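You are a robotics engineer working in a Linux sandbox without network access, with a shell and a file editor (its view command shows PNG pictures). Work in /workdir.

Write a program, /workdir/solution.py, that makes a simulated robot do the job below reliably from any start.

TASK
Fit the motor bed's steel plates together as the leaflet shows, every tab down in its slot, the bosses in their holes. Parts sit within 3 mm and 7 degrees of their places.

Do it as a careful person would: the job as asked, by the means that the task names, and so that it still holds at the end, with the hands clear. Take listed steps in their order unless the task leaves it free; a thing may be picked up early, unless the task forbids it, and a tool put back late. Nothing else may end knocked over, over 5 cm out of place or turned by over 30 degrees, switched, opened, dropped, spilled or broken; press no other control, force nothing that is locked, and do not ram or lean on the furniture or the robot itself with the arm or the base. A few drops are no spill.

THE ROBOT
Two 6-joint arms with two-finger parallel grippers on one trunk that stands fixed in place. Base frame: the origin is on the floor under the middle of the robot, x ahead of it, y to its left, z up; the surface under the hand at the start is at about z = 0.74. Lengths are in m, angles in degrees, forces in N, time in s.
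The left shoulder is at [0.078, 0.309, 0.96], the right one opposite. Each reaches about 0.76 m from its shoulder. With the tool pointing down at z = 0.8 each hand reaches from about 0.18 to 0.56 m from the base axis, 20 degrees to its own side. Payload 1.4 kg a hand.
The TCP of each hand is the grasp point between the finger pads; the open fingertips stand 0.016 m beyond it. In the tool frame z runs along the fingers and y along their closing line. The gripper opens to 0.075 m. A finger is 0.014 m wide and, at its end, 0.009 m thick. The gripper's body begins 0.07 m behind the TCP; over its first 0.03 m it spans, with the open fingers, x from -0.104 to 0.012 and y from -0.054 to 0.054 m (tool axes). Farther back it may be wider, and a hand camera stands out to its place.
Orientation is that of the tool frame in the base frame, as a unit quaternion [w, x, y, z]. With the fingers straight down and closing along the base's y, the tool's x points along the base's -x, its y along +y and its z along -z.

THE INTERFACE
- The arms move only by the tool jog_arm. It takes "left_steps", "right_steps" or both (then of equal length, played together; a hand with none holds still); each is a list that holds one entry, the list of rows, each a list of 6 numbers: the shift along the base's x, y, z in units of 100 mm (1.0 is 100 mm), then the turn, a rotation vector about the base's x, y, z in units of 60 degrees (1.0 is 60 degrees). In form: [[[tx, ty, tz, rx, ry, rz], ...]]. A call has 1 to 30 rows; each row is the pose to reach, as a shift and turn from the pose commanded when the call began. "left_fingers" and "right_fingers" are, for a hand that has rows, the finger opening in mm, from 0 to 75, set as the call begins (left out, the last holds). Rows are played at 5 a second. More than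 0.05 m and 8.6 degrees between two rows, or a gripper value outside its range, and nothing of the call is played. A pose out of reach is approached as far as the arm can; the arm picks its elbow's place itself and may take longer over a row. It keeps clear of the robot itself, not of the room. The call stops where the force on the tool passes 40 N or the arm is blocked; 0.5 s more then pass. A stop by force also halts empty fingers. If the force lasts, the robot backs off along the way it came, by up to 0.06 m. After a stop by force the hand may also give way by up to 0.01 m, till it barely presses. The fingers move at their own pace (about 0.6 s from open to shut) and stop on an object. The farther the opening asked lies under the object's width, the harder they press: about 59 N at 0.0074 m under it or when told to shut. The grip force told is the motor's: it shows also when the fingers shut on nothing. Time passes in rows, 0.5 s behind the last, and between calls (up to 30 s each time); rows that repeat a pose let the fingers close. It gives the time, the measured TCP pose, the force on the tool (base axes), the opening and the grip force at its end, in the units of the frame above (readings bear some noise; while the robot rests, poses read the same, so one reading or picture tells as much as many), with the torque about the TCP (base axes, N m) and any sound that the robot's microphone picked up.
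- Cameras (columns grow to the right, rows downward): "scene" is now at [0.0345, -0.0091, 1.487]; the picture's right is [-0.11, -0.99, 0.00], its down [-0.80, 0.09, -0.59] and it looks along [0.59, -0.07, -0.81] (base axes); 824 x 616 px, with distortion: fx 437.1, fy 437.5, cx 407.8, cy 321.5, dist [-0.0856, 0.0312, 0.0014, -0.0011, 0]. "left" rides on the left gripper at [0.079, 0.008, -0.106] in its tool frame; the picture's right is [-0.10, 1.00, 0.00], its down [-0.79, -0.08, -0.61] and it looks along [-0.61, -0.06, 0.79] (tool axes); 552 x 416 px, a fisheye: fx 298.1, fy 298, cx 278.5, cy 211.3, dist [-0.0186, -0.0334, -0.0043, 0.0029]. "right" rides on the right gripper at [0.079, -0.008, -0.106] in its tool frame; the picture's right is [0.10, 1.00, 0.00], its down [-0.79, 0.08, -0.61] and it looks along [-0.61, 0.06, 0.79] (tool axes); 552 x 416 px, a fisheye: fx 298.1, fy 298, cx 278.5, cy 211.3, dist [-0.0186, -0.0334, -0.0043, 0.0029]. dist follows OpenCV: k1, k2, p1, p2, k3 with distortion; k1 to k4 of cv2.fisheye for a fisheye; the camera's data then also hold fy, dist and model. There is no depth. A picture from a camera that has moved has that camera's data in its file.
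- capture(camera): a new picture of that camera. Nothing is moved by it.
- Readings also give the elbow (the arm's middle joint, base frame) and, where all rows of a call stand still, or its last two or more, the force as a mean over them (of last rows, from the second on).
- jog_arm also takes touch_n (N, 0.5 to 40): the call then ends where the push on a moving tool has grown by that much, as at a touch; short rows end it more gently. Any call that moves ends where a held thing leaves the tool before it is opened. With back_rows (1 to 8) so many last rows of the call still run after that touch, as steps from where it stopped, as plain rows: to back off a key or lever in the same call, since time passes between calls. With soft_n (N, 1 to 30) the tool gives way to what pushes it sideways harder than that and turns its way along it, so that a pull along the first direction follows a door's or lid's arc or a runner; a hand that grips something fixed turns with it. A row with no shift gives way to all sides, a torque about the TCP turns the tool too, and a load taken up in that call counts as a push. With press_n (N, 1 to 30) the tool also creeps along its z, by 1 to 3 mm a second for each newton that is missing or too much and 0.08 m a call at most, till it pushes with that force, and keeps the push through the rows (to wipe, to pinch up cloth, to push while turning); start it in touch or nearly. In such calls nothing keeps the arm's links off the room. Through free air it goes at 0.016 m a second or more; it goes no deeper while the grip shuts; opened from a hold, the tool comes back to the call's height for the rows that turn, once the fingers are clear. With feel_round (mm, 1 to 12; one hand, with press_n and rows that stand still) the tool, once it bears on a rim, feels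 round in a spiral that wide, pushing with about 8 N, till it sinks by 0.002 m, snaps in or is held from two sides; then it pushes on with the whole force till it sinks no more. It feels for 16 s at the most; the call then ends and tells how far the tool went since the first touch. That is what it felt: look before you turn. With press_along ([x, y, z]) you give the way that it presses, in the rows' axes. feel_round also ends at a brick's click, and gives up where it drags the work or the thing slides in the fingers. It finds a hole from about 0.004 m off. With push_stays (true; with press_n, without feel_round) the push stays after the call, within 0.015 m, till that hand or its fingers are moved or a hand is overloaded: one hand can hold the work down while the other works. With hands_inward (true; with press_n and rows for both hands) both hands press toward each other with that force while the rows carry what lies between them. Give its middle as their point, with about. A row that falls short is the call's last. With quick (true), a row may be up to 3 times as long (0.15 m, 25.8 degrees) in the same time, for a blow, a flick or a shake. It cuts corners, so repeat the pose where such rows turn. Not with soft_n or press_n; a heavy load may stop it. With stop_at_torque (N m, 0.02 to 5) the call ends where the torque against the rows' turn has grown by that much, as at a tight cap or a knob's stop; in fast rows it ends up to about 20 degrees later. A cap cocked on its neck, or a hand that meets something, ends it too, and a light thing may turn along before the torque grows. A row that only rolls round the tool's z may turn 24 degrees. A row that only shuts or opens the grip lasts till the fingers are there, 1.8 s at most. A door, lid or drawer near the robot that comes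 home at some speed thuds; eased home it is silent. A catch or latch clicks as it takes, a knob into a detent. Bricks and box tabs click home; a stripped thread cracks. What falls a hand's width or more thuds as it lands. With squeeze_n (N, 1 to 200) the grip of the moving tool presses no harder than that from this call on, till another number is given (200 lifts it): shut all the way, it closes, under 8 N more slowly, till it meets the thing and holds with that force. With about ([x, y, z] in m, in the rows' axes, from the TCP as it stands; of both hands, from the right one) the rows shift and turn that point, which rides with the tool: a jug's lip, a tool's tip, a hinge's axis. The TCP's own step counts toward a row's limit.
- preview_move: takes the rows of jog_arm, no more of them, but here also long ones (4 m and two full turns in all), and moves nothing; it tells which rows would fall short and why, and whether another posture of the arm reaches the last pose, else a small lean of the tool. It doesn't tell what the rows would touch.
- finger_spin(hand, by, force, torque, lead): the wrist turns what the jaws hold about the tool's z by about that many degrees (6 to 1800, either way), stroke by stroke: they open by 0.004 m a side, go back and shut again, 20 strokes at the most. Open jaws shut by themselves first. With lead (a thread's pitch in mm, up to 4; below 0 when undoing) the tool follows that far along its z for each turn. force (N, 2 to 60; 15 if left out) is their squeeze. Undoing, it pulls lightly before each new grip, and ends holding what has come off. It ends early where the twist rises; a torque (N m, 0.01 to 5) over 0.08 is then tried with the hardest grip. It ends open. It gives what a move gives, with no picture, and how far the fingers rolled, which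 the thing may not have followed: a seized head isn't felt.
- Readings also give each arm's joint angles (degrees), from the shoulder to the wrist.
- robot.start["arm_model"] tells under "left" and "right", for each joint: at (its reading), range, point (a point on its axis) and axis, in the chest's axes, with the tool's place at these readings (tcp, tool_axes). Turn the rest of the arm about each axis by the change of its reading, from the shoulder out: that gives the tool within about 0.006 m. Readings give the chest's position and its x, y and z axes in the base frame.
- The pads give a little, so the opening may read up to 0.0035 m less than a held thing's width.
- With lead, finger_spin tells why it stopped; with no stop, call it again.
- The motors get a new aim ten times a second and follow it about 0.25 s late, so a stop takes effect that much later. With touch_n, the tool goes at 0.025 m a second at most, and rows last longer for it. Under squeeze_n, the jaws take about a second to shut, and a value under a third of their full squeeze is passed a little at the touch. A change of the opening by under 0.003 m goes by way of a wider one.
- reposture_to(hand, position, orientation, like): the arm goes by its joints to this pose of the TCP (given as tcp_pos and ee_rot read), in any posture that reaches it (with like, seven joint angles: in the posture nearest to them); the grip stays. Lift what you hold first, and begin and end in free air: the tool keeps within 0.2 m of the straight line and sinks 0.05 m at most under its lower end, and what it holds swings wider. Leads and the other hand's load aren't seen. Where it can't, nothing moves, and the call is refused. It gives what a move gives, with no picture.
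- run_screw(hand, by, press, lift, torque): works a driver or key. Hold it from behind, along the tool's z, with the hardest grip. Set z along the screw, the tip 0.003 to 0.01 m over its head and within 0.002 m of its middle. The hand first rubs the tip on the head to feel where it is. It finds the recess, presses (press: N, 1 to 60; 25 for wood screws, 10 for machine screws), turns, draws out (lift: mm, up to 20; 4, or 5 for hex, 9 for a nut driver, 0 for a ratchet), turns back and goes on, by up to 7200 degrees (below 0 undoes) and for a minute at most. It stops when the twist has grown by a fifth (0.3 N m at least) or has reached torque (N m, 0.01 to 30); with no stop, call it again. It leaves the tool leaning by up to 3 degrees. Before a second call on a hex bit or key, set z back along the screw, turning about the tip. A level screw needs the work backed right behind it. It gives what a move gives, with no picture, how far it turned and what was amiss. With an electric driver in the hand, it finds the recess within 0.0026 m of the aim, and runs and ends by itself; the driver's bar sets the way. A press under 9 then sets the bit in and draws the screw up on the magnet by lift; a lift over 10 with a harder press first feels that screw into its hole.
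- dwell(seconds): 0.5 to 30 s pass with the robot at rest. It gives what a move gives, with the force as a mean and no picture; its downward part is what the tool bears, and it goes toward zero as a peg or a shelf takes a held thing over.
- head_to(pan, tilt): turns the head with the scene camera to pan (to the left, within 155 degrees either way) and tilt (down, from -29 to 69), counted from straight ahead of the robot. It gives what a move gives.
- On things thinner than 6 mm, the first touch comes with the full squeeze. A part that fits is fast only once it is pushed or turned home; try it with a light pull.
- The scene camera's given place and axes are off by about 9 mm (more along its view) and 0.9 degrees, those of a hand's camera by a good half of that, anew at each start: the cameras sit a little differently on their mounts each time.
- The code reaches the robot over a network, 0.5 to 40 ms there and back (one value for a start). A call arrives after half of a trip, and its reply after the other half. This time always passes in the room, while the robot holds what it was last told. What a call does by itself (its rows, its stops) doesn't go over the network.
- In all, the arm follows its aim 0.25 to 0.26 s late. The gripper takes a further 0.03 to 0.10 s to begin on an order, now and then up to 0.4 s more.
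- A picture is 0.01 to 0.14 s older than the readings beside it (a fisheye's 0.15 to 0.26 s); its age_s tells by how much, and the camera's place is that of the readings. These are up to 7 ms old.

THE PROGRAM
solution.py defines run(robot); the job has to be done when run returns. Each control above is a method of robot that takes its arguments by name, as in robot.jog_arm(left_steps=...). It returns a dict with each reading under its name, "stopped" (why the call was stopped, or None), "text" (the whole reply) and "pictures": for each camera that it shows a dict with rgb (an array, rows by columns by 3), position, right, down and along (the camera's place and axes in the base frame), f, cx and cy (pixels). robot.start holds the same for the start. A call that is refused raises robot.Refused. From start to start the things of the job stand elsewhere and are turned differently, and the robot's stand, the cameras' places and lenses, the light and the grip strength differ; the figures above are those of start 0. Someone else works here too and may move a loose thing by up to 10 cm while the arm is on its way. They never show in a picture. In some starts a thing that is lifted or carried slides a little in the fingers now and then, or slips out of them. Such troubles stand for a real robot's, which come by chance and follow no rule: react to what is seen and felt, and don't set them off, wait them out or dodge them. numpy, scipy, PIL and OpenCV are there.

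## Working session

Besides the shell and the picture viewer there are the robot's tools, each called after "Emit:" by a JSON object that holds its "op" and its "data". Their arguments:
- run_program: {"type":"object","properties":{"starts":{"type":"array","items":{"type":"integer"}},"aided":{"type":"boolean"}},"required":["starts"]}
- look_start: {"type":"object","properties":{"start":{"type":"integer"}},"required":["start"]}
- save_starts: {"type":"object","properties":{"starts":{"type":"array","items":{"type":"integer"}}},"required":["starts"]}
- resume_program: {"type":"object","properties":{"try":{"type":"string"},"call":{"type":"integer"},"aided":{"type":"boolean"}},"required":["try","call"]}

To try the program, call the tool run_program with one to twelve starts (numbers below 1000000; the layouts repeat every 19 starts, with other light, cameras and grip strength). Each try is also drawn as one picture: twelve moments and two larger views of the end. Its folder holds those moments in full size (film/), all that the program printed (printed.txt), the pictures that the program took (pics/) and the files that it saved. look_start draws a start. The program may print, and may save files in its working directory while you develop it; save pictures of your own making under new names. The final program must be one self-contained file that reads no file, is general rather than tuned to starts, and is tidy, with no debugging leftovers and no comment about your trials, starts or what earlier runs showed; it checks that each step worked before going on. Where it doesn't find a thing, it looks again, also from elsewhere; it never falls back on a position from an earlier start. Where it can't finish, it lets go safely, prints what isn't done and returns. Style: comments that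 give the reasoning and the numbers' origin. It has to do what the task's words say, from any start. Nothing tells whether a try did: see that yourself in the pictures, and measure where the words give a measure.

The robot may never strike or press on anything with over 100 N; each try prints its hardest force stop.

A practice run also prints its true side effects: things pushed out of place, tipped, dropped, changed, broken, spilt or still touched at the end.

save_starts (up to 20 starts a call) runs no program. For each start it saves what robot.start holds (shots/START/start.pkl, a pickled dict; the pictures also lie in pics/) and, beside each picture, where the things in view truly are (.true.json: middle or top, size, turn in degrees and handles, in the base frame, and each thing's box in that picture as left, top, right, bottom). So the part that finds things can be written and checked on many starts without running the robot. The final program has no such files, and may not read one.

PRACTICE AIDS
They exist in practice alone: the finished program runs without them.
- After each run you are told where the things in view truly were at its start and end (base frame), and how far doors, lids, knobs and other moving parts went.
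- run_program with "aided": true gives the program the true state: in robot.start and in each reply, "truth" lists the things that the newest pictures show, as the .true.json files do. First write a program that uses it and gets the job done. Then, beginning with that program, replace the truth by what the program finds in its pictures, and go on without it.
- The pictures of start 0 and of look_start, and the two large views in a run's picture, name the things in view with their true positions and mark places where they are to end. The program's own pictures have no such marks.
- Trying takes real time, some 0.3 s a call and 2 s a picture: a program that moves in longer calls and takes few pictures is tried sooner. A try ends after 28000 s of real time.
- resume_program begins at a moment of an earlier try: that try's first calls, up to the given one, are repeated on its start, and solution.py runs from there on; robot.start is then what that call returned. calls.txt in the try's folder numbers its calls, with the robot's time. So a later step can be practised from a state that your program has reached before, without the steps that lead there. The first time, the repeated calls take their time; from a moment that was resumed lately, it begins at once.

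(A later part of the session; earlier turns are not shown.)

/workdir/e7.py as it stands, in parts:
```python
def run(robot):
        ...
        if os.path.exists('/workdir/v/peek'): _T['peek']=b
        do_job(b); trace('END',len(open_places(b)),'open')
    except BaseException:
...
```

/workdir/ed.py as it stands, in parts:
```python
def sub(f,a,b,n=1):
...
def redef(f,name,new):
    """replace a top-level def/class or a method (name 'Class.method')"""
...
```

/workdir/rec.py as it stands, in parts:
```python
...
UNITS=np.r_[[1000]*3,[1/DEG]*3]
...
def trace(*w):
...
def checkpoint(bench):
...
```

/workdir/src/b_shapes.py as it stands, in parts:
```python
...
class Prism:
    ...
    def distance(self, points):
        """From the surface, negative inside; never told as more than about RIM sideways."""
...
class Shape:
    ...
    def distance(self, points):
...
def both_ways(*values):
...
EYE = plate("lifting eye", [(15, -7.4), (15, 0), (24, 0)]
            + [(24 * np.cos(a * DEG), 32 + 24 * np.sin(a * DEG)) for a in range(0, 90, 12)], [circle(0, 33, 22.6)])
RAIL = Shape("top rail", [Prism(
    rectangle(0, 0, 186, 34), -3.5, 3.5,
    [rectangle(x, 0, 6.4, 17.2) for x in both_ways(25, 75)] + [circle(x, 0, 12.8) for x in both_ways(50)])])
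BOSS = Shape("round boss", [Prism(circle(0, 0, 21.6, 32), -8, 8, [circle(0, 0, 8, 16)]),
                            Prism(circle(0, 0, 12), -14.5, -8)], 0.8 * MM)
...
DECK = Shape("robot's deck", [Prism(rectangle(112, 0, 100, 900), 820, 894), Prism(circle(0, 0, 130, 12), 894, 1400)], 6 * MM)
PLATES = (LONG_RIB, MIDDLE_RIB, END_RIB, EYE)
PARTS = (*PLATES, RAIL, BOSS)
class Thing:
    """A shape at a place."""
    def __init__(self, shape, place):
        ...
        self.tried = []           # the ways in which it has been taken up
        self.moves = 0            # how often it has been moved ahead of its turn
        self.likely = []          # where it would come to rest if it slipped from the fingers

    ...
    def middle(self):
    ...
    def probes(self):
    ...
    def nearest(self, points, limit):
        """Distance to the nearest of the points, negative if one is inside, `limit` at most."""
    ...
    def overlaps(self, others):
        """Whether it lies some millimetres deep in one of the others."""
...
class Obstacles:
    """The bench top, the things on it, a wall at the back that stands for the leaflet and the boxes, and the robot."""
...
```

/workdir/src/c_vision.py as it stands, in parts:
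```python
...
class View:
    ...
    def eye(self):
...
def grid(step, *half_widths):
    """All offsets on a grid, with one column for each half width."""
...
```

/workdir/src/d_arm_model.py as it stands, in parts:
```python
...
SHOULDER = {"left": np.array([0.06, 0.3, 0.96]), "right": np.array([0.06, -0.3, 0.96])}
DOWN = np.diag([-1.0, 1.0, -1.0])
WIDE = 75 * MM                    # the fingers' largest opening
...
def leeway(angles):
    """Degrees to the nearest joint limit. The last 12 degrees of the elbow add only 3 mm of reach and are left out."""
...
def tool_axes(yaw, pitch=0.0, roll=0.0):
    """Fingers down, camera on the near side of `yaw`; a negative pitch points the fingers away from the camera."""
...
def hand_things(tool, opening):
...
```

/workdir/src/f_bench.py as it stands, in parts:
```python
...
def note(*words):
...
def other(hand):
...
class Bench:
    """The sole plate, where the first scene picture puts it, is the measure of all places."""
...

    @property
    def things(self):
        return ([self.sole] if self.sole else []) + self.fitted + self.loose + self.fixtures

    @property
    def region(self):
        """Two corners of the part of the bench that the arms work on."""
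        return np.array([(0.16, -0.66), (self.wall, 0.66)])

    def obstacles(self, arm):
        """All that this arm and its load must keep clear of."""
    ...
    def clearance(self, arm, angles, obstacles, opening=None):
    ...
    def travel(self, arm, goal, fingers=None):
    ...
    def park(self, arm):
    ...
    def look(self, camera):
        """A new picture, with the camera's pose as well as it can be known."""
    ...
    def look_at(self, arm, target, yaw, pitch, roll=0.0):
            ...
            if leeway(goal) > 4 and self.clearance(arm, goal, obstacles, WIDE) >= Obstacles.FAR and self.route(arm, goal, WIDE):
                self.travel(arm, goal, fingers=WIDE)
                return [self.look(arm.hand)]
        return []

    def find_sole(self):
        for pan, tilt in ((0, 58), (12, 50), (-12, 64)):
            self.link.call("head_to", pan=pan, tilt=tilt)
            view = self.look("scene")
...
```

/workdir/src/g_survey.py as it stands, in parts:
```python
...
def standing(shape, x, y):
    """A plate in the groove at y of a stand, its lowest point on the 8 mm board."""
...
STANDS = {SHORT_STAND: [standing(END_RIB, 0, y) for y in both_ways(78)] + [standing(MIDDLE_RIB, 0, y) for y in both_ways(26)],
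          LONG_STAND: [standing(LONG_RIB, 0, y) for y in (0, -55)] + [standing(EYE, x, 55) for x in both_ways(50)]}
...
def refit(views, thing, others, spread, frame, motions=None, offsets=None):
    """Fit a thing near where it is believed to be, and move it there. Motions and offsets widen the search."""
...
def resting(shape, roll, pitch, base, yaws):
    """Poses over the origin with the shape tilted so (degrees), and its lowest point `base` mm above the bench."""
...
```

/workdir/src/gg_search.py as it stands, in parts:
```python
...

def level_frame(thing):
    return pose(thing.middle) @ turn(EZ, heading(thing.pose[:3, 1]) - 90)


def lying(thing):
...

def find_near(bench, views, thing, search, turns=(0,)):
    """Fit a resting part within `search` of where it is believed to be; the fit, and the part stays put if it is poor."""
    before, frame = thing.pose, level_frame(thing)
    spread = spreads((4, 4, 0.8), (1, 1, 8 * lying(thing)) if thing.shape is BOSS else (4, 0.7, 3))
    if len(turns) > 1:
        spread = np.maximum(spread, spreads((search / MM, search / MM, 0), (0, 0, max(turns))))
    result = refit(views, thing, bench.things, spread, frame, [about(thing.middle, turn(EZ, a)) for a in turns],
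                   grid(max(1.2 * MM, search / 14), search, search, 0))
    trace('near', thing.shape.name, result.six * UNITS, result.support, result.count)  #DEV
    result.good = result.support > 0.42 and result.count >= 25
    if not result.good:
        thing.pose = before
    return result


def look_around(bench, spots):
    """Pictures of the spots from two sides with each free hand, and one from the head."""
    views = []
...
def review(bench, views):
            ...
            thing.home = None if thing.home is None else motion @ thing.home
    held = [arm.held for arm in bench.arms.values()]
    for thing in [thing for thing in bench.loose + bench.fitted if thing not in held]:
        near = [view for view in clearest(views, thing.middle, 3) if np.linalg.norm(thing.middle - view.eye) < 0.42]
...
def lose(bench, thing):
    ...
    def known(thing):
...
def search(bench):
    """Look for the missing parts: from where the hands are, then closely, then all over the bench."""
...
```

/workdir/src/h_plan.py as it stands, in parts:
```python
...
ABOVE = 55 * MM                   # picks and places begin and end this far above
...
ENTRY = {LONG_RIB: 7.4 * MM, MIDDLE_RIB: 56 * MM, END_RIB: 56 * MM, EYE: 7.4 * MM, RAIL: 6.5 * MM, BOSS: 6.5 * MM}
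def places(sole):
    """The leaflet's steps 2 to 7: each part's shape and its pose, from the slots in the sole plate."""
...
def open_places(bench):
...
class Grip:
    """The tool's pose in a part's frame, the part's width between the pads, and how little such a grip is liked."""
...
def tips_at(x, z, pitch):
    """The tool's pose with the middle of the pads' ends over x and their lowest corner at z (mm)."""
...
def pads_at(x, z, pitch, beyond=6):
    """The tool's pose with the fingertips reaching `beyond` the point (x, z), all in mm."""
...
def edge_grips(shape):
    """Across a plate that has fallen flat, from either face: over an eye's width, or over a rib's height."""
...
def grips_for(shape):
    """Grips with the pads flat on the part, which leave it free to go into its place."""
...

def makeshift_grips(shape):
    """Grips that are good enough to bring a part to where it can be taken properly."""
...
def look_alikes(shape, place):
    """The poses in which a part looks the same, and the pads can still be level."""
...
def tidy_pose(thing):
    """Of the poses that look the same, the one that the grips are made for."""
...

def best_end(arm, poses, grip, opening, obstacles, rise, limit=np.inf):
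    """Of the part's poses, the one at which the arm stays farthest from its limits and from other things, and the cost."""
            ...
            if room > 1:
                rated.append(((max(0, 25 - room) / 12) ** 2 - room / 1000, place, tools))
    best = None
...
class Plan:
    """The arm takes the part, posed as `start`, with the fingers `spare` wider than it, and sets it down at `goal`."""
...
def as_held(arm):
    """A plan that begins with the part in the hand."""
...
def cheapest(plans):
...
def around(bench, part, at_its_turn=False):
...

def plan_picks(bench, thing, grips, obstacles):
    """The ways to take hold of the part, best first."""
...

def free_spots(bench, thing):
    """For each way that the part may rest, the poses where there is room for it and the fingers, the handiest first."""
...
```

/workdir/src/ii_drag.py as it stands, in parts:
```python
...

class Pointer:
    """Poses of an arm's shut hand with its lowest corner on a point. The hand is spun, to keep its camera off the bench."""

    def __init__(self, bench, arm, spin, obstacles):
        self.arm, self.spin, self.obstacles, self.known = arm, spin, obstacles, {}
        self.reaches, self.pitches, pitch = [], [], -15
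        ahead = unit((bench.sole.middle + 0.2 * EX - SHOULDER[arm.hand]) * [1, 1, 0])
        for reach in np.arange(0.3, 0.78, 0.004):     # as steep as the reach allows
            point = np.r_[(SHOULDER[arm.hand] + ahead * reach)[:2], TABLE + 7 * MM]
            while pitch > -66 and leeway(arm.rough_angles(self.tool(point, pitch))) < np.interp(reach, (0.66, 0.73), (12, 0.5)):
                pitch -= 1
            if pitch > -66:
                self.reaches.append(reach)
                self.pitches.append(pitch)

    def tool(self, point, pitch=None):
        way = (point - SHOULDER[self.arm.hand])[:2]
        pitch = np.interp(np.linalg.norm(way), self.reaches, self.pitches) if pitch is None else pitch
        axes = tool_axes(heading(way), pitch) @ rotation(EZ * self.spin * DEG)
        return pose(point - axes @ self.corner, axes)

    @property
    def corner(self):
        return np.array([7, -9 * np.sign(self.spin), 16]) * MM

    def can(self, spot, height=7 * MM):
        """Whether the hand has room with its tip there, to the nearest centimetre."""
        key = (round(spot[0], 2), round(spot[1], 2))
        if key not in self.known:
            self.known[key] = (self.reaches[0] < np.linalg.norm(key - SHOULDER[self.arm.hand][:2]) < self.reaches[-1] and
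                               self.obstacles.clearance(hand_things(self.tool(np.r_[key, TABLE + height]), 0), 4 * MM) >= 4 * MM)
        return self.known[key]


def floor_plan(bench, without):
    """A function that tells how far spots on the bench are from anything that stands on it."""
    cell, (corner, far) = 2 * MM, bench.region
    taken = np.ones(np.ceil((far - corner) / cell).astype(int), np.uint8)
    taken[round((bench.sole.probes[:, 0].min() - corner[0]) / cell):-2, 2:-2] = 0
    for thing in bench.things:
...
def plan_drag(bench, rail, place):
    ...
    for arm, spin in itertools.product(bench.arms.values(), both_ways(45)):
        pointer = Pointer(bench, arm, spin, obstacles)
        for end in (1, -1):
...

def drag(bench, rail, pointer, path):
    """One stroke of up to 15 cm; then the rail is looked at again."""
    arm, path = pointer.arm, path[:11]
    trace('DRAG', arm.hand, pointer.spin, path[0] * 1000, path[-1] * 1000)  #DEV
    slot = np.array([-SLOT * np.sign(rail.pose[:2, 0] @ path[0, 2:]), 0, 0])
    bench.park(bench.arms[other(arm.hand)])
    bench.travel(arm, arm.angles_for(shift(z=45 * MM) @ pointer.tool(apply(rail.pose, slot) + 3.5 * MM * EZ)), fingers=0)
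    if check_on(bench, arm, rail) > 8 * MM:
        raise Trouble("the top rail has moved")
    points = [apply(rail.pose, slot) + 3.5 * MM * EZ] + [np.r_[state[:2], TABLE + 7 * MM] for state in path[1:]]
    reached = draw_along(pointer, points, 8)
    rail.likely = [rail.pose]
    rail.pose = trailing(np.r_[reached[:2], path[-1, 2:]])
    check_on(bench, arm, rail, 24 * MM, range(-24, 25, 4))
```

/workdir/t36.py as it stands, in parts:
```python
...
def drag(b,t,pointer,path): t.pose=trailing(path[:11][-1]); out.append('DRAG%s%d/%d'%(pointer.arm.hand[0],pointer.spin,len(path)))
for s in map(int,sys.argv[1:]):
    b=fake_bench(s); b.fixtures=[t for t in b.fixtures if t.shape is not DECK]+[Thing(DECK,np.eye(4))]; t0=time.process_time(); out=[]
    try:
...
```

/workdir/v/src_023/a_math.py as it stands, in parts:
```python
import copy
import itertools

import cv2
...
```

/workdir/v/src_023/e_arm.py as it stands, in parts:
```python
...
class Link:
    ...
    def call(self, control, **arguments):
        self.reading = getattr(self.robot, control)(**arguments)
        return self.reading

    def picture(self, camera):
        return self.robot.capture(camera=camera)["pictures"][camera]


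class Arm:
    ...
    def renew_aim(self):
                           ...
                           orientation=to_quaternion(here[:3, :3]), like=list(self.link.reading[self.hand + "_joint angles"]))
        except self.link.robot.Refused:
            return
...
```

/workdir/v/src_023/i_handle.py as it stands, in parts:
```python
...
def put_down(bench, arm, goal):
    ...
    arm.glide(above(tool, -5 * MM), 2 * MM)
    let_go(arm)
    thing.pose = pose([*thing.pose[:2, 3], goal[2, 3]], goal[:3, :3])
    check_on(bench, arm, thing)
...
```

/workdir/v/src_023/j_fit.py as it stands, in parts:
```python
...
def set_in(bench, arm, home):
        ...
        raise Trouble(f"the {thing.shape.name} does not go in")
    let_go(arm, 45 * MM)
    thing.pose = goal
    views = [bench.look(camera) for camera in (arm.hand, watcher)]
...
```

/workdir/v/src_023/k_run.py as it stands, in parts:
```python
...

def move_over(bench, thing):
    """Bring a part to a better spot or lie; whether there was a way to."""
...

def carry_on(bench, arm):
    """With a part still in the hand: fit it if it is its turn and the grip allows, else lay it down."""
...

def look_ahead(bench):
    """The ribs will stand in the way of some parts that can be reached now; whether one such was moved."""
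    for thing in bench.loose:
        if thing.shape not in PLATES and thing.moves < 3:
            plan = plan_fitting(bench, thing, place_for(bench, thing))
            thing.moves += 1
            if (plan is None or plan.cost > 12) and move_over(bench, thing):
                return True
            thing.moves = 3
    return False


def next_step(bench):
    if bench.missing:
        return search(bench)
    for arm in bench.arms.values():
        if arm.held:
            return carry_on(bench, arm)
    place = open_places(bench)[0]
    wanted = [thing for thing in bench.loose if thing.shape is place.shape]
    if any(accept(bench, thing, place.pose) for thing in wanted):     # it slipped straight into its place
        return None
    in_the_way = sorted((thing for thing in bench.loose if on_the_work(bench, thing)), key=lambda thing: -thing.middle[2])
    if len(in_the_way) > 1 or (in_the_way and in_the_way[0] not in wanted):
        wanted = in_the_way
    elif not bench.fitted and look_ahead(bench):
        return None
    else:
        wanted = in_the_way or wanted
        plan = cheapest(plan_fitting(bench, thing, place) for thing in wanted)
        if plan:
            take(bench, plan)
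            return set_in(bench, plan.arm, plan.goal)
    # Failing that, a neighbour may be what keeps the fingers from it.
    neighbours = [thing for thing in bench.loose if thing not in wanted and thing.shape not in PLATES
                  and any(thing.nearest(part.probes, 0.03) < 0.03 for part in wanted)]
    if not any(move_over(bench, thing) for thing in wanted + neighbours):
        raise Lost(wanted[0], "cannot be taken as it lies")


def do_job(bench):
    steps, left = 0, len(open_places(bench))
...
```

```bash
cd /workdir && python3 - <<'EOF'
from ed import *
sub('b_shapes.py','''        self.moves = 0            # how often it has been moved ahead of its turn
''','''        self.moves = 0            # how often it has been moved only to lie better
        self.balks = 0            # troubles with it since it was last taken up or put down
''')
redef('h_plan.py','makeshift_grips','''
def side_grips(shape):
    """On the faces of a plate that has fallen aslant, from any side of its outline."""
    grips, pads = [], grid(3 * MM, 6 * MM, 0, 6 * MM) + [0, 0, 10 * MM]
    for pitch, aside, depth in itertools.product(range(-170, 181, 20), (0, -25, 25), (24, 14)):
        axes = tool_axes(0, pitch)
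        line = shape.middle + (axes[:, 0] * aside + np.arange(-110, 111)[:, None] * axes[:, 2]) * MM
        tool = pose(line[np.argmax(shape.distance(line) < 0)] + (depth - 16) * MM * axes[:, 2], axes)
        if np.mean(shape.distance(apply(tool, pads)) < 0) > 0.7 and Obstacles([Thing(shape, np.eye(4))], floor=-1).clearance(
                hand_things(tool, WIDE)[2:]) > 5 * MM:
            grips.append(Grip(tool, 5 * MM, 3 + (np.linalg.norm(tool[:3, 3] - shape.middle) / 0.03) ** 2 + (24 - depth) / 8))
    return grips


@functools.lru_cache(maxsize=None)
def makeshift_grips(shape):
    """Grips that are good enough to bring a part to where it can be taken properly."""
    if shape is RAIL:
        return [Grip(tips_at(x, -3, pitch), 34 * MM, (x / 30) ** 2 + (pitch / 35) ** 2)
                for pitch in range(-50, 21, 10) for x in both_ways(35, 50)]
    if shape is BOSS:             # from any side of one that lies or stands on its head, by its ends, and at arm's length
        ends = pose((0, 0, -3.25 * MM), np.array([EZ, EX, EY]))
        return ([Grip(pads_at(0, 0, pitch), 21.6 * MM, 1) for pitch in both_ways(75, 90, 105, 120, 135, 150) + [180]]
                + [Grip(ends @ flip @ pads_at(0, 0, pitch, beyond), 22.5 * MM, 6 - beyond / 2 + (pitch / 45) ** 2)
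                   for flip in HALF_TURNS for pitch in range(-45, 31, 15) for beyond in (6, 1)]
                + [Grip(pads_at(0, z, pitch, 2.5), 21.6 * MM, 4 + z / 2 + (pitch / 45) ** 2)
                   for pitch in range(-44, -70, -3) for z in (0, 4)])
    return side_grips(shape) + ([] if shape is EYE else edge_grips(shape))
''')
sub('a_math.py','import copy\n','import copy\nimport functools\n')
redef('h_plan.py','plan_picks','''
def lift_height(shape):
    return max(ABOVE, ENTRY[shape] + 12 * MM)


def plan_picks(bench, thing, grips, obstacles):
    """The ways to take hold of the part, best first."""
    tidy_pose(thing)
    plans, starts = [], look_alikes(thing.shape, thing.pose)

    @functools.lru_cache(maxsize=None)
    def pinned(*way):             # whether something lies on it, when it is lifted this way
        return any(Thing(thing.shape, pose(np.array(way) * z * MM) @ thing.pose).overlaps(obstacles.things) for z in (5, 10, 15, 25))
    for grip, arm in itertools.product(sorted(grips, key=lambda grip: grip.cost), bench.arms.values()):
        worst = min([plan.cost for plan in plans], default=np.inf) + (3 if len(starts) > 2 else 10)
        for spare, more in ((16 * MM, 0), (8 * MM, 1.5)) if grip.cost < worst else ():
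            spare = min(spare, WIDE - grip.width)
            cost, start = best_end(arm, starts, grip, grip.width + spare, obstacles, lift_height(thing.shape), worst - grip.cost)
            if start is not None and not pinned(*np.round(upward(start @ grip.tool), 2)):
                # What has been tried on this part, and did not end well, is tried again only for want of better.
                more += 2 * sum(hand == arm.hand and np.allclose(tool, grip.tool) for hand, tool in thing.tried)
                plans.append(Plan(grip.cost + cost + more, arm, grip, thing, start, spare))
                break
    return sorted(plans, key=lambda plan: plan.cost)
''')
redef('h_plan.py','above','''
def upward(tool):
    """The way up on which the pads stay in their planes."""
    return unit(EZ - tool[2, 1] * tool[:3, 1])


def above(tool, by):
    return pose(upward(tool) * by) @ tool
''')
sub('h_plan.py','rated.append(((max(0, 25 - room) / 12) ** 2 - room / 1000, place, tools))','rated.append((strain(room), place, tools))')
sub('h_plan.py','''def best_end(''','''def strain(room):
    """The cost of working so many degrees from a joint's limit."""
    return (max(0, 25 - room) / 12) ** 2 - room / 1000


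def best_end(''')
redef('h_plan.py','free_spots','''
def open_spots(bench):
    """Spots on the bench with the way to them from the nearer shoulder, the handiest first."""
    spots = grid(0.03, 0.21, 0.57) + [bench.edge + 0.2, 0]
    ways = [spot - SHOULDER[HANDS[int(spot[1] < 0)]][:2] for spot in spots]
    return sorted(((abs(np.linalg.norm(way) - 0.4) + 0.2 * abs(spot[1]), *spot, heading(way)) for spot, way in zip(spots, ways)))


def with_room(bench, thing, poses, room):
    """Those of the poses at which the part has this much room about it."""
    obstacles = Obstacles([other for other in bench.things if other is not thing], bench.wall - 0.05, floor=0)
    for place in poses:
        there = Thing(thing.shape, place)
        if there.probes[:, 0].min() > bench.edge and obstacles.clearance([there], room) >= room:
            yield place


def free_spots(bench, thing):
    """For each way that the part may rest, the poses where there is room for it and the fingers, the handiest first."""
    shape = thing.shape
    if shape in PLATES:
        grooves = [stand.pose @ standing(shape, *spot.pose[:2, 3] / MM).pose
                   for stand in bench.fixtures for spot in STANDS.get(stand.shape, [])]
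        parts = Obstacles([other for other in bench.things if other.shape in PARTS and other is not thing])
        return [(place for place in grooves if parts.clearance([Thing(shape, place)]) > 6 * MM)]

    def spots(pitch, swings):
        rated = sorted((cost + abs(swing) / 1500, x, y, yaw + swing) for cost, x, y, yaw in open_spots(bench) for swing in swings)
        return with_room(bench, thing, (shift(x, y) @ resting(shape, 0, pitch, 0, [yaw])[0] for _, x, y, yaw in rated), 26 * MM)
    return [spots(0, (0, -30, 30, -60, 60, 90))] if shape is RAIL else [spots(0, [0]), spots(-90, range(-150, 181, 30))]
''')
open('src/h_plan.py','a').write('''

def plan_parting(bench, arm):
    """The last resort for a held part: anywhere in the open, just as it hangs in the hand."""
    def lowered(x, y, axes):
        tool = pose((x, y, 0), axes)
        lowest = min(thing.probes[:, 2].min() for thing in hand_things(tool, WIDE) + [Thing(arm.held.shape, tool @ arm.grip)])
        return shift(z=TABLE + 3 * MM - lowest) @ tool @ arm.grip
    poses = (lowered(x, y, tool_axes(yaw, pitch)) for _, x, y, yaw in open_spots(bench) for pitch in (0, -25))
    for room in (50 * MM, 20 * MM):
        plans = (plan_move([as_held(arm)], place, around(bench, arm.held)) for place in with_room(bench, arm.held, poses, room))
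        plan = next(filter(None, plans), None)
        if plan:
            return plan
    return None


def meeting_poses(arm):
    """Poses of the tool, over the middle of the bench and well within the arm's range, with their costs."""
    rated = []
    for x, y, z, yaw, pitch, roll in itertools.product((0.33, 0.41), (-0.09, 0, 0.09), (0.88, 0.93), range(-150, 151, 15),
                                                       range(-45, 31, 15), (-60, -45, -30, 30, 45, 60)):
        tool = pose((x, y, z), tool_axes(yaw, pitch, roll))
        room = min(leeway(arm.rough_angles(tool @ shift(z=back))) for back in (0, -ABOVE)) if tool[2, 2] < -0.35 else 0
        if room > 10:
            rated.append((strain(room) + 20 * (z - 0.88) + (roll / 60) ** 2, tool))
    return rated


def plan_passing(bench, picks):
    """The best of the picks for holding a plate out to the other hand, and how that hand takes it by its faces."""
    thing, poses = picks[0].thing, functools.lru_cache(maxsize=None)(meeting_poses)
    others = [other for other in bench.things if other is not thing]
    faces = sorted((grip for grip in grips_for(thing.shape) if grip.width < 6 * MM), key=lambda grip: grip.cost)
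    for pick in picks[:12]:
        giver, taker, wide = pick.arm, bench.arms[other(pick.arm.hand)], min(pick.grip.width + 12 * MM, WIDE)
        first = Obstacles([], floor=-1, arm=hand_things(pick.grip.tool, wide))
        seconds = [(grip, flip) for grip in faces for flip in HALF_TURNS
                   if first.clearance(hand_things(flip @ grip.tool, 21 * MM), 3 * MM) >= 3 * MM]
        rated = []
        for (grip, flip), (cost, tool) in itertools.product(seconds[:10], poses(giver)):
            place = tool @ inverse(pick.grip.tool) @ flip
            if (place @ grip.tool)[2, 2] < -0.5:
                room = leeway(taker.rough_angles(place @ grip.tool))
                if room > 10:
                    rated.append((cost + grip.cost + strain(room), tool, grip, place))
        for cost, tool, grip, place in sorted(rated, key=lambda entry: entry[0])[:60]:
            angles = giver.rough_angles(tool)
            obstacles = Obstacles(others, bench.wall, arm=giver.things(angles, wide))
            approach = [taker.rough_angles(above(place @ grip.tool, z)) for z in (0, ABOVE / 2, ABOVE)]
            if (Obstacles(others).clearance([Thing(thing.shape, place)]) > 15 * MM
                    and bench.clearance(giver, angles, Obstacles(others), wide) > 15 * MM
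                    and all(leeway(at) > 5 and bench.clearance(taker, at, obstacles, 21 * MM) > 2 * MM for at in approach)):
                offer = Plan(pick.cost, giver, pick.grip, thing, pick.start, pick.spare, tool @ inverse(pick.grip.tool))
                return offer, Plan(cost, taker, grip, thing, place, 16 * MM)
    return None
''')
sub('h_plan.py','''    poses = (lowered(x, y, tool_axes(yaw, pitch)) for _, x, y, yaw in open_spots(bench) for pitch in (0, -25))
    for room in (50 * MM, 20 * MM):
''','''    for room in (50 * MM, 20 * MM):
        poses = (lowered(x, y, tool_axes(yaw, pitch)) for _, x, y, yaw in open_spots(bench) for pitch in (0, -25))
''')
sub('f_bench.py','''    def obstacles(self, arm):''','''    @property
    def edge(self):
        """Nothing is brought nearer to the bench's front edge than the sole plate lies."""
        return self.sole.probes[:, 0].min()

    def holder(self, thing):
        return next((arm for arm in self.arms.values() if arm.held is thing), None)

    def obstacles(self, arm):''')
sub('ii_drag.py','(bench.sole.probes[:, 0].min() - corner[0])','(bench.edge - corner[0])')
sub('f_bench.py','''                self.travel(arm, goal, fingers=WIDE)
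                return [self.look(arm.hand)]
''','''                try:
                    self.travel(arm, goal, fingers=WIDE)
                except Trouble as trouble:
                    note(trouble)
                    break
                return [self.look(arm.hand)]
''')
sub('e_arm.py','''        self.reading = getattr(self.robot, control)(**arguments)
        return self.reading
''','''        try:
            self.reading = getattr(self.robot, control)(**arguments)
        except self.robot.Refused as refusal:
            raise Trouble(f"{control} was refused: {refusal}") from None
        return self.reading
''')
sub('e_arm.py','except self.link.robot.Refused:','except Trouble:')
redef('gg_search.py','level_frame','''
def level_frame(thing):
    return pose(thing.middle) @ turn(EZ, heading(thing.pose[:3, 0]))
''')
redef('gg_search.py','find_near','''
def find_near(bench, views, thing, search, turns=(0,)):
    """Fit a part within `search` of where it is believed to be; the fit, and the part stays put if it is poor."""
    before, frame = thing.pose, level_frame(thing)
    spread = spreads((4, 4, 0.8), (1, 1, 8 * lying(thing)) if thing.shape is BOSS else (4, 0.7, 3))
    offsets = grid(max(1.2 * MM, search / 14), search, search, 0)
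    if bench.holder(thing):       # in the other hand it rests on nothing
        spread, offsets = spreads(4, 2), offsets @ views[0].pose[:3, :3].T
    elif len(turns) > 1:
        spread = np.maximum(spread, spreads((search / MM, search / MM, 0), (0, 0, max(turns))))
    result = refit(views, thing, bench.things, spread, frame, [about(thing.middle, turn(EZ, a)) for a in turns], offsets)
    trace('near', thing.shape.name, result.six * UNITS, result.support, result.count)  #DEV
    result.good = result.support > 0.42 and result.count >= 25
    if not result.good:
        thing.pose = before
    return result
''')
sub('gg_search.py','''    held = [arm.held for arm in bench.arms.values()]
    for thing in [thing for thing in bench.loose + bench.fitted if thing not in held]:''','''    for thing in [thing for thing in bench.loose + bench.fitted if not bench.holder(thing)]:''')

redef('i_handle.py','take','''
def close_on(bench, plan):
    """Look at the part from just above, come down and shut the fingers on it."""
    arm, grip, thing = plan.arm, plan.grip, plan.thing
    trace('TAKE', thing.shape.name, arm.hand, plan.cost, grip.width / MM, to_six(inverse(pose(axes=DOWN)) @ grip.tool) * UNITS)  #DEV
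    thing.pose = plan.start
    thing.balks += 1
    bench.travel(arm, arm.angles_for(above(thing.pose @ grip.tool, ABOVE)), fingers=grip.width + plan.spare)
    if check_on(bench, arm, thing) > 10 * MM and not bench.holder(thing):
        thing.balks -= 1
        raise Trouble(f"the {thing.shape.name} is not quite where it was")
    thing.tried.append((arm.hand, grip.tool))
    target = thing.pose @ grip.tool
    arm.glide(above(target, ABOVE - 12 * MM), 6 * MM)
    arm.learn_lag(0.5)
    arm.glide(target, 8 * MM)
    # The pads centre the part; it can be off only along them.
    slip = to_six(inverse(arm.tool) @ target) * [1, 0, 1, 0, 1, 0]
    trace('miss', difference(arm.tool, target) * UNITS)  #DEV
    arm.follow([arm.goal] * 3, fingers=0)
    trace('width', arm.opening / MM)  #DEV
    if not holds(arm, grip.width):
        arm.follow([arm.goal] * 3, fingers=grip.width + plan.spare)
        raise Lost(thing, "did not come between the fingers as it should")
    arm.held, arm.grip, thing.balks = thing, from_six(slip) @ inverse(grip.tool), 0
    return target


def take(bench, plan):
    bench.park(bench.arms[other(plan.arm.hand)])
    target = close_on(bench, plan)
    plan.thing.likely = [plan.thing.pose]
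    plan.arm.glide(above(target, lift_height(plan.thing.shape)), 6 * MM)
''')
redef('i_handle.py','let_go','''
def let_go(arm):
    """Take the strain out of the arm first, or it would spring against the part as the fingers open. The tool's pose."""
    here = arm.angles
    arm.follow([here] * 6, bear=0, shake=[1.4, 1.4, 1.2, 1, 0, 0])
    thing, arm.held = arm.held, None
    thing.pose, thing.balks = arm.tool @ arm.grip, 0
    arm.follow([here] * 3, fingers=min(arm.opening + 11 * MM, WIDE), shake=[0] * 3)
    trace('let go, spring', difference(arm.tool, arm.tool_at(here)) * UNITS)  #DEV
    return arm.tool_at(here)


def hand_over(bench, offer, plan):
    giver, taker, thing = offer.arm, plan.arm, offer.thing
    trace('PASS', thing.shape.name, offer.goal[:3, 3], offer.goal[2, :3])  #DEV
    bench.park(taker)
    tool = offer.goal @ inverse(giver.grip)
    bench.travel(giver, giver.angles_for(tool))
    giver.steady(tool, 2 * MM)
    close_on(bench, plan)
    taker.follow([taker.goal] * 2)        # it takes up the weight
    giver.glide(let_go(giver) @ shift(z=-ABOVE), 6 * MM)
    taker.check_hold()
    bench.park(giver)
''')
sub('i_handle.py','''    let_go(arm)
    thing.pose = pose(''','''    arm.glide(above(let_go(arm), ABOVE), 6 * MM)
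    thing.pose = pose(''')
sub('j_fit.py','    let_go(arm, 45 * MM)\n','    arm.glide(above(let_go(arm), 45 * MM), 6 * MM)\n')

# ---- pointer and nudge
redef('ii_drag.py','Pointer','''
class Pointer:
    """Poses of a hand with its lowest fingertip on a point. The hand is spun, to keep its camera off the bench.

    Spun by 90 degrees and wide open, the lower finger is almost as low as the gripper's body, and reaches farthest.
    """

    def __init__(self, arm, spin, obstacles, near):
        self.arm, self.spin, self.obstacles, self.known = arm, spin, obstacles, {}
        self.opening, flattest = (WIDE, -84) if abs(spin) == 90 else (0, -66)
        self.corner = np.array([0 if self.opening else 7 * MM, -np.sign(spin) * (9 * MM + self.opening / 2), 16 * MM])
        self.reaches, self.pitches, pitch = [], [], -15
        for reach in np.arange(0.3, 0.8, 0.003):      # as steep as the reach allows
            point = np.r_[SHOULDER[arm.hand][:2] + reach * unit((near - SHOULDER[arm.hand])[:2]), near[2]]
            room = np.interp(reach, (0.66, 0.76 if self.opening else 0.73), (12, 0.5))
            while pitch > flattest and leeway(arm.rough_angles(self.tool(point, pitch))) < room:
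                pitch -= 1
            if pitch > flattest:
                self.reaches.append(reach)
                self.pitches.append(pitch)

    def tool(self, point, pitch=None):
        way = (point - SHOULDER[self.arm.hand])[:2]
        pitch = np.interp(np.linalg.norm(way), self.reaches, self.pitches) if pitch is None else pitch
        axes = tool_axes(heading(way), pitch) @ rotation(EZ * self.spin * DEG)
        return pose(point - axes @ self.corner, axes)

    def fits(self, point):
        reach, tool = np.linalg.norm((point - SHOULDER[self.arm.hand])[:2]), self.tool(point) if self.reaches else None
        return (tool is not None and self.reaches[0] < reach < self.reaches[-1]
                and self.obstacles.clearance(hand_things(tool, self.opening), 4 * MM) >= 4 * MM)

    def can(self, spot):
        """Whether the hand has room with its tip on a rail there, to the nearest centimetre."""
        key = (round(spot[0], 2), round(spot[1], 2))
        if key not in self.known:
            self.known[key] = self.fits(np.r_[key, TABLE + 7 * MM])
        return self.known[key]
''')
sub('ii_drag.py','Pointer(bench, arm, spin, obstacles)','Pointer(arm, spin, obstacles, np.r_[rail.middle[:2], TABLE + 7 * MM])')
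sub('ii_drag.py','''def drag(bench, rail, pointer, path):''','''def point_at(bench, pointer, thing, point):
    """Bring the fingertip over a point of a part and look at the part; the point, as it is then seen to lie."""
    arm, local = pointer.arm, apply(inverse(thing.pose), point)
    bench.park(bench.arms[other(arm.hand)])
    bench.travel(arm, arm.angles_for(shift(z=45 * MM) @ pointer.tool(point)), fingers=pointer.opening)
    if check_on(bench, arm, thing) > 15 * MM:
        raise Trouble(f"the {thing.shape.name} is not quite where it was")
    thing.likely = [thing.pose]
    return apply(thing.pose, local)


def drag(bench, rail, pointer, path):''')
sub('ii_drag.py','''    arm, path = pointer.arm, path[:11]
    trace('DRAG', arm.hand,''','''    path = path[:11]
    trace('DRAG', pointer.arm.hand,''')
sub('ii_drag.py','''    bench.park(bench.arms[other(arm.hand)])
    bench.travel(arm, arm.angles_for(shift(z=45 * MM) @ pointer.tool(apply(rail.pose, slot) + 3.5 * MM * EZ)), fingers=0)
    if check_on(bench, arm, rail) > 8 * MM:
        raise Trouble("the top rail has moved")
    points = [apply(rail.pose, slot) + 3.5 * MM * EZ] + [np.r_[state[:2], TABLE + 7 * MM] for state in path[1:]]
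    reached = draw_along(pointer, points, 8)
    rail.likely = [rail.pose]
    rail.pose = trailing(np.r_[reached[:2], path[-1, 2:]])
    check_on(bench, arm, rail, 24 * MM, range(-24, 25, 4))
''','''    start = point_at(bench, pointer, rail, apply(rail.pose, slot) + 3.5 * MM * EZ)
    reached = draw_along(pointer, [start] + [np.r_[state[:2], TABLE + 7 * MM] for state in path[1:]], 8)
    rail.pose = trailing(np.r_[reached[:2], path[-1, 2:]])
    check_on(bench, pointer.arm, rail, 30 * MM, range(-24, 25, 4))


def plan_nudge(bench, thing):
    """A short, straight stroke with a fingertip on top of a part, after which it can be gripped: pointer, start, step."""
    shape, obstacles, best = thing.shape, around(bench, thing), (10.0, None)
    if shape is not BOSS and abs(thing.pose[2, 2 if shape is RAIL else 1]) < 0.7:
        return None               # too steep to bear on
    top = np.r_[thing.pose[:2, 3], thing.probes[:, 2].max()] if shape is BOSS else thing.middle + 3 * MM * EZ
    pointers = [Pointer(arm, spin, obstacles, top) for spin in both_ways(45, 90) for arm in bench.arms.values()]
    for way in (np.array([np.cos(a), np.sin(a), 0]) for a in np.arange(16) * np.pi / 8):
        # A standing boss is held by its far rim, or it would tip at once.
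        start = top - way * 6 * MM * (shape is BOSS and not lying(thing))
        able = pointers
        for length in np.arange(0, 11) * 10 * MM:
            there = Thing(shape, pose(way * length) @ thing.pose)
            able = [pointer for pointer in able if pointer.fits(start + way * length)]
            if not able or length and (there.overlaps(obstacles.things) or there.probes[:, 0].min() < min(bench.edge, thing.probes[:, 0].min())):
                break
            if round(length / MM) in (40, 70, 100):
                picks = plan_picks(bench, there, grips_for(shape) + makeshift_grips(shape), obstacles)
                if picks and picks[0].cost + 20 * length < best[0]:
                    best = (picks[0].cost + 20 * length, (able[0], start, way * length))
    return best[1]


def nudge(bench, thing, pointer, start, step):
    trace('NUDGE', thing.shape.name, pointer.arm.hand, pointer.spin, start, step)  #DEV
    start = point_at(bench, pointer, thing, start)
    reached = draw_along(pointer, [start + step * share for share in np.linspace(0, 1, 9)], 5 if thing.shape is BOSS else 10)
    thing.pose, thing.balks = shift(*(reached - start)[:2]) @ thing.pose, 0
    check_on(bench, pointer.arm, thing, 30 * MM, (0,) if thing.shape is BOSS else range(-24, 25, 4))
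''')

redef('k_run.py','move_over','''
def lift_over(bench, thing, picks):
    """Lay a part where it can be taken for its place, or pass it to the other hand; whether there was a way to."""
    plan = plan_laying(bench, picks, place_for(bench, thing)) if picks else None
    passing = plan_passing(bench, picks) if picks and not plan and thing.shape in PLATES else None
    if (plan or passing) and not bench.holder(thing):
        take(bench, plan or passing[0])
    if plan:
        put_down(bench, plan.arm, plan.goal)
    elif passing:
        hand_over(bench, *passing)
    return bool(plan or passing)


def slide_over(bench, thing):
    way = plan_drag(bench, thing, place_for(bench, thing)) if thing.shape is RAIL else None
    stroke = None if way else plan_nudge(bench, thing)
    if way:
        drag(bench, thing, *way)
    elif stroke:
        nudge(bench, thing, *stroke)
    return bool(way or stroke)


def move_over(bench, thing):
    """Bring a part to a better spot or lie; whether there was a way to."""
    thing.moves += 1
    picks = plan_picks(bench, thing, grips_for(thing.shape) + makeshift_grips(thing.shape), around(bench, thing))
    if picks and picks[0].cost + 4 * thing.balks < 12:
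        return lift_over(bench, thing, picks) or slide_over(bench, thing)
    return slide_over(bench, thing) or lift_over(bench, thing, picks)
''')
redef('k_run.py','carry_on','''
def lay_down(bench, arm):
    if arm.held.balks > 4 or not lift_over(bench, arm.held, [as_held(arm)]):
        plan = plan_parting(bench, arm)
        if plan is None:
            raise Trouble(f"there is nowhere to lay the {arm.held.shape.name}")
        put_down(bench, arm, plan.goal)


def carry_on(bench, arm):
    """With a part still in the hand: fit it if it is its turn and the grip allows, else lay it down."""
    place, thing, plan = open_places(bench)[0], arm.held, None
    thing.balks += 1
    if thing.shape is place.shape and thing.balks < 3 and not any(on_the_work(bench, part) for part in bench.loose if part is not thing):
        plan = plan_move([as_held(arm)], place.pose, around(bench, thing), ENTRY[place.shape] + 30 * MM)
    return set_in(bench, arm, plan.goal) if plan else lay_down(bench, arm)
''')
redef('k_run.py','look_ahead','''
def look_ahead(bench):
    """The ribs will stand in the way of some parts that can be reached now; whether one such was moved."""
    for thing in bench.loose:
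        if thing.shape not in PLATES and thing.moves < 6:
            plan = plan_fitting(bench, thing, place_for(bench, thing))
            if (plan is None or plan.cost > 12 + 2 * thing.moves) and move_over(bench, thing):
                return True
            thing.moves = 6
    return False


def make_room(bench, parts):
    """For parts that cannot be got at: move a neighbour, or take the last part off the work again."""
    beside = [thing for thing in bench.loose if thing not in parts and thing.moves < 9
              and any(thing.nearest(part.probes, 0.04) < (0.04 if part.shape in PLATES or thing.shape not in PLATES else 0.02) for part in parts)]
    if any(move_over(bench, thing) for thing in beside):
        return True
    if parts[0].balks > 1 and bench.fitted and on_the_work(bench, parts[0]):
        thing = bench.fitted.pop()
        thing.home = None
        bench.loose.append(thing)
        return move_over(bench, thing)
    return False
''')
redef('k_run.py','next_step','''
def next_step(bench):
    for arm in bench.arms.values():
        if arm.held and not bench.missing:
            return carry_on(bench, arm)
    if bench.missing:
        return search(bench)
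    place = open_places(bench)[0]
    wanted = [thing for thing in bench.loose if thing.shape is place.shape]
    if any(accept(bench, thing, place.pose) for thing in wanted):     # it slipped straight into its place
        return None
    in_the_way = sorted((thing for thing in bench.loose if on_the_work(bench, thing)), key=lambda thing: -thing.middle[2])
    if len(in_the_way) > 1 or (in_the_way and in_the_way[0] not in wanted):
        wanted = in_the_way
    elif not bench.fitted and look_ahead(bench):
        return None
    else:
        wanted = in_the_way or wanted
        plan = cheapest(plan_fitting(bench, thing, place) for thing in wanted)
        if plan and plan.cost + 4 * plan.thing.balks > 20 and plan.thing.moves < 9 and move_over(bench, plan.thing):
            return None
        if plan:
            take(bench, plan)
            return set_in(bench, plan.arm, plan.goal)
    if not any(move_over(bench, thing) for thing in wanted) and not make_room(bench, wanted):
        wanted[0].balks += 1
        raise Lost(wanted[0], "cannot be taken as it lies")
    return None
''')
redef('k_run.py','do_job','''
def attempt(bench, step):
    """Do one step from clear air; whether it went without trouble."""
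    try:
        for arm in bench.arms.values():
            back_off(bench, arm)
        step(bench)
    except Trouble as trouble:
        note(trouble)
        trace('TROUBLE', trouble)  #DEV
        if isinstance(trouble, Lost) and not bench.holder(trouble.thing):
            lose(bench, trouble.thing)
        return False
    return True


def do_job(bench):
    steps, fewest = 0, len(open_places(bench))
    while open_places(bench) and steps < 70:          # steps since the work last got further; a trouble counts as four
        checkpoint(bench)  #DEV
        steps += 1 if attempt(bench, next_step) else 4
        if len(open_places(bench)) < fewest:
            steps, fewest = 0, len(open_places(bench))


def clear_hands(bench):
    for arm in bench.arms.values():
        if arm.held:
            arm.held.balks += 3
            lay_down(bench, arm)
    for arm in bench.arms.values():
        bench.park(arm)


def run(robot):
    cv2.setNumThreads(1)
    bench = Bench(robot)
    surveyed = any(attempt(bench, survey) for _ in range(3))
    if surveyed:
        do_job(bench)
    any(attempt(bench, clear_hands) for _ in range(4))
    left = [place.shape.name for place in open_places(bench)] if surveyed else ["all parts"]
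    note("Not fitted: " + ", ".join(left) if left else "All 14 parts are in their places.")
''')
sub('/workdir/e7.py',"do_job(b); trace(","do_job(b); any(attempt(b,clear_hands) for _ in range(4)); trace(")
sub('/workdir/t36.py',"b.fixtures=[t for t in b.fixtures if t.shape is not DECK]+[Thing(DECK,np.eye(4))]; ","")
sub('/workdir/t36.py',"for s in map","def nudge(b,t,pointer,start,step): t.pose=pose(step)@t.pose; out.append('NUDGE%s%d %s'%(pointer.arm.hand[0],pointer.spin,step))\nfor s in map")
EOF
python3 t36.py 2 7 10 11 0 2>&1 | tail
```

```text
2 Rr-50:5>0.46,-0.42 Rr-10:3>0.46,-0.51 NUDGEr-45 [-0.04 -0.02  0.  ] NUDGEl-45 [-0.07  0.    0.  ] | | Rr-30:4 Rr-10:3 Br-30:1 Br-50:2 Br-50:2 Br-56:2 137s
7 Bl-40:1>0.45,-0.18 Rr-30:4>0.51,-0.48 DRAGl-45/20 DRAGl-45/10 NUDGEr-90 [-0.09  0.04  0.  ] Bl75:2>0.42,0.48L | | Rl-40:4 Rr-20:3 Br-30:1 Bl-30:1 Br-50:2 Bl38:5 75s
10 Bl0:-0>0.48,0.24 Rr-40:3>0.45,-0.42 Rr0:4>0.39,-0.51 Bl90:9>0.36,-0.15L | | Rr-10:3 Rr0:3 Br0:1 Bl-15:1 Br-30:1 Br38:9 44s
11 Br0:-0>0.46,-0.27 Rl-10:4>0.46,0.42 DRAGr-45/38 DRAGr-45/28 DRAGr-45/18 DRAGr-45/8 | | Rr-30:4 Rl-20:3 Br0:1 Br-15:1 Bl-40:2 Br-40:2 36s
0 Bl0:0>0.42,0.15 Br-56:10>0.48,-0.24 Rl0:3>0.45,0.42 DRAGl-45/34 DRAGl-45/24 DRAGl-45/15 Rl-50:10>0.48,0.54 | | Rl-20:3 Rl-10:3 Br-15:1 Bl-15:1 Br0:1 Br-15:1 62s
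```

```bash
cd /workdir && cat > t47.py <<'EOF'
import cProfile,pstats,sys
sys.argv=['x','2']
src=open('t36.py').read()
cProfile.run(src,'v/prof')
pstats.Stats('v/prof').sort_stats('cumtime').print_stats(22)
EOF
python3 t47.py 2>&1 | cut -c1-150 | tail -28
```

```text
   Ordered by: cumulative time
   List reduced from 1193 to 22 due to restriction <22>

   ncalls  tottime  percall  cumtime  percall filename:lineno(function)
    139/1    0.022    0.000  183.263  183.263 {built-in method builtins.exec}
       18    0.001    0.000  181.161   10.065 /workdir/src/k_run.py:90(next_step)
    28990    6.759    0.000  172.460    0.006 /workdir/src/h_plan.py:136(best_end)
      108    0.382    0.004  171.545    1.588 /workdir/src/h_plan.py:191(plan_picks)
        3    0.001    0.000  157.879   52.626 /workdir/src/k_run.py:65(look_ahead)
        4    0.000    0.000  151.977   37.994 /workdir/src/k_run.py:39(move_over)
        2    0.000    0.000  142.835   71.417 /workdir/src/k_run.py:29(slide_over)
        2    0.034    0.017  142.833   71.417 /workdir/src/ii_drag.py:168(plan_nudge)
   378616    3.163    0.000   61.513    0.000 /workdir/src/e_arm.py:76(rough_angles)
   378618   30.027    0.000   58.351    0.000 /workdir/src/d_arm_model.py:31(backward)
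  1061382    8.593    0.000   51.479    0.000 /workdir/src/h_plan.py:127(above)
    24530    3.897    0.000   42.338    0.002 /workdir/src/b_shapes.py:224(clearance)
  1063046    6.621    0.000   32.658    0.000 /workdir/src/h_plan.py:122(upward)
       35    0.002    0.000   29.616    0.846 /workdir/src/h_plan.py:225(plan_fitting)
   141117    8.848    0.000   28.165    0.000 /workdir/src/b_shapes.py:197(nearest)
  1069694    8.959    0.000   26.207    0.000 /workdir/src/a_math.py:78(unit)
276495/210166    0.248    0.000   19.067    0.000 {built-in method builtins.min}
       14    0.000    0.000   18.861    1.347 /workdir/src/h_plan.py:176(cheapest)
       39    0.000    0.000   18.861    0.484 /workdir/src/h_plan.py:177(<genexpr>)
       39    0.002    0.000   18.861    0.484 /workdir/src/k_run.py:107(<genexpr>)
```

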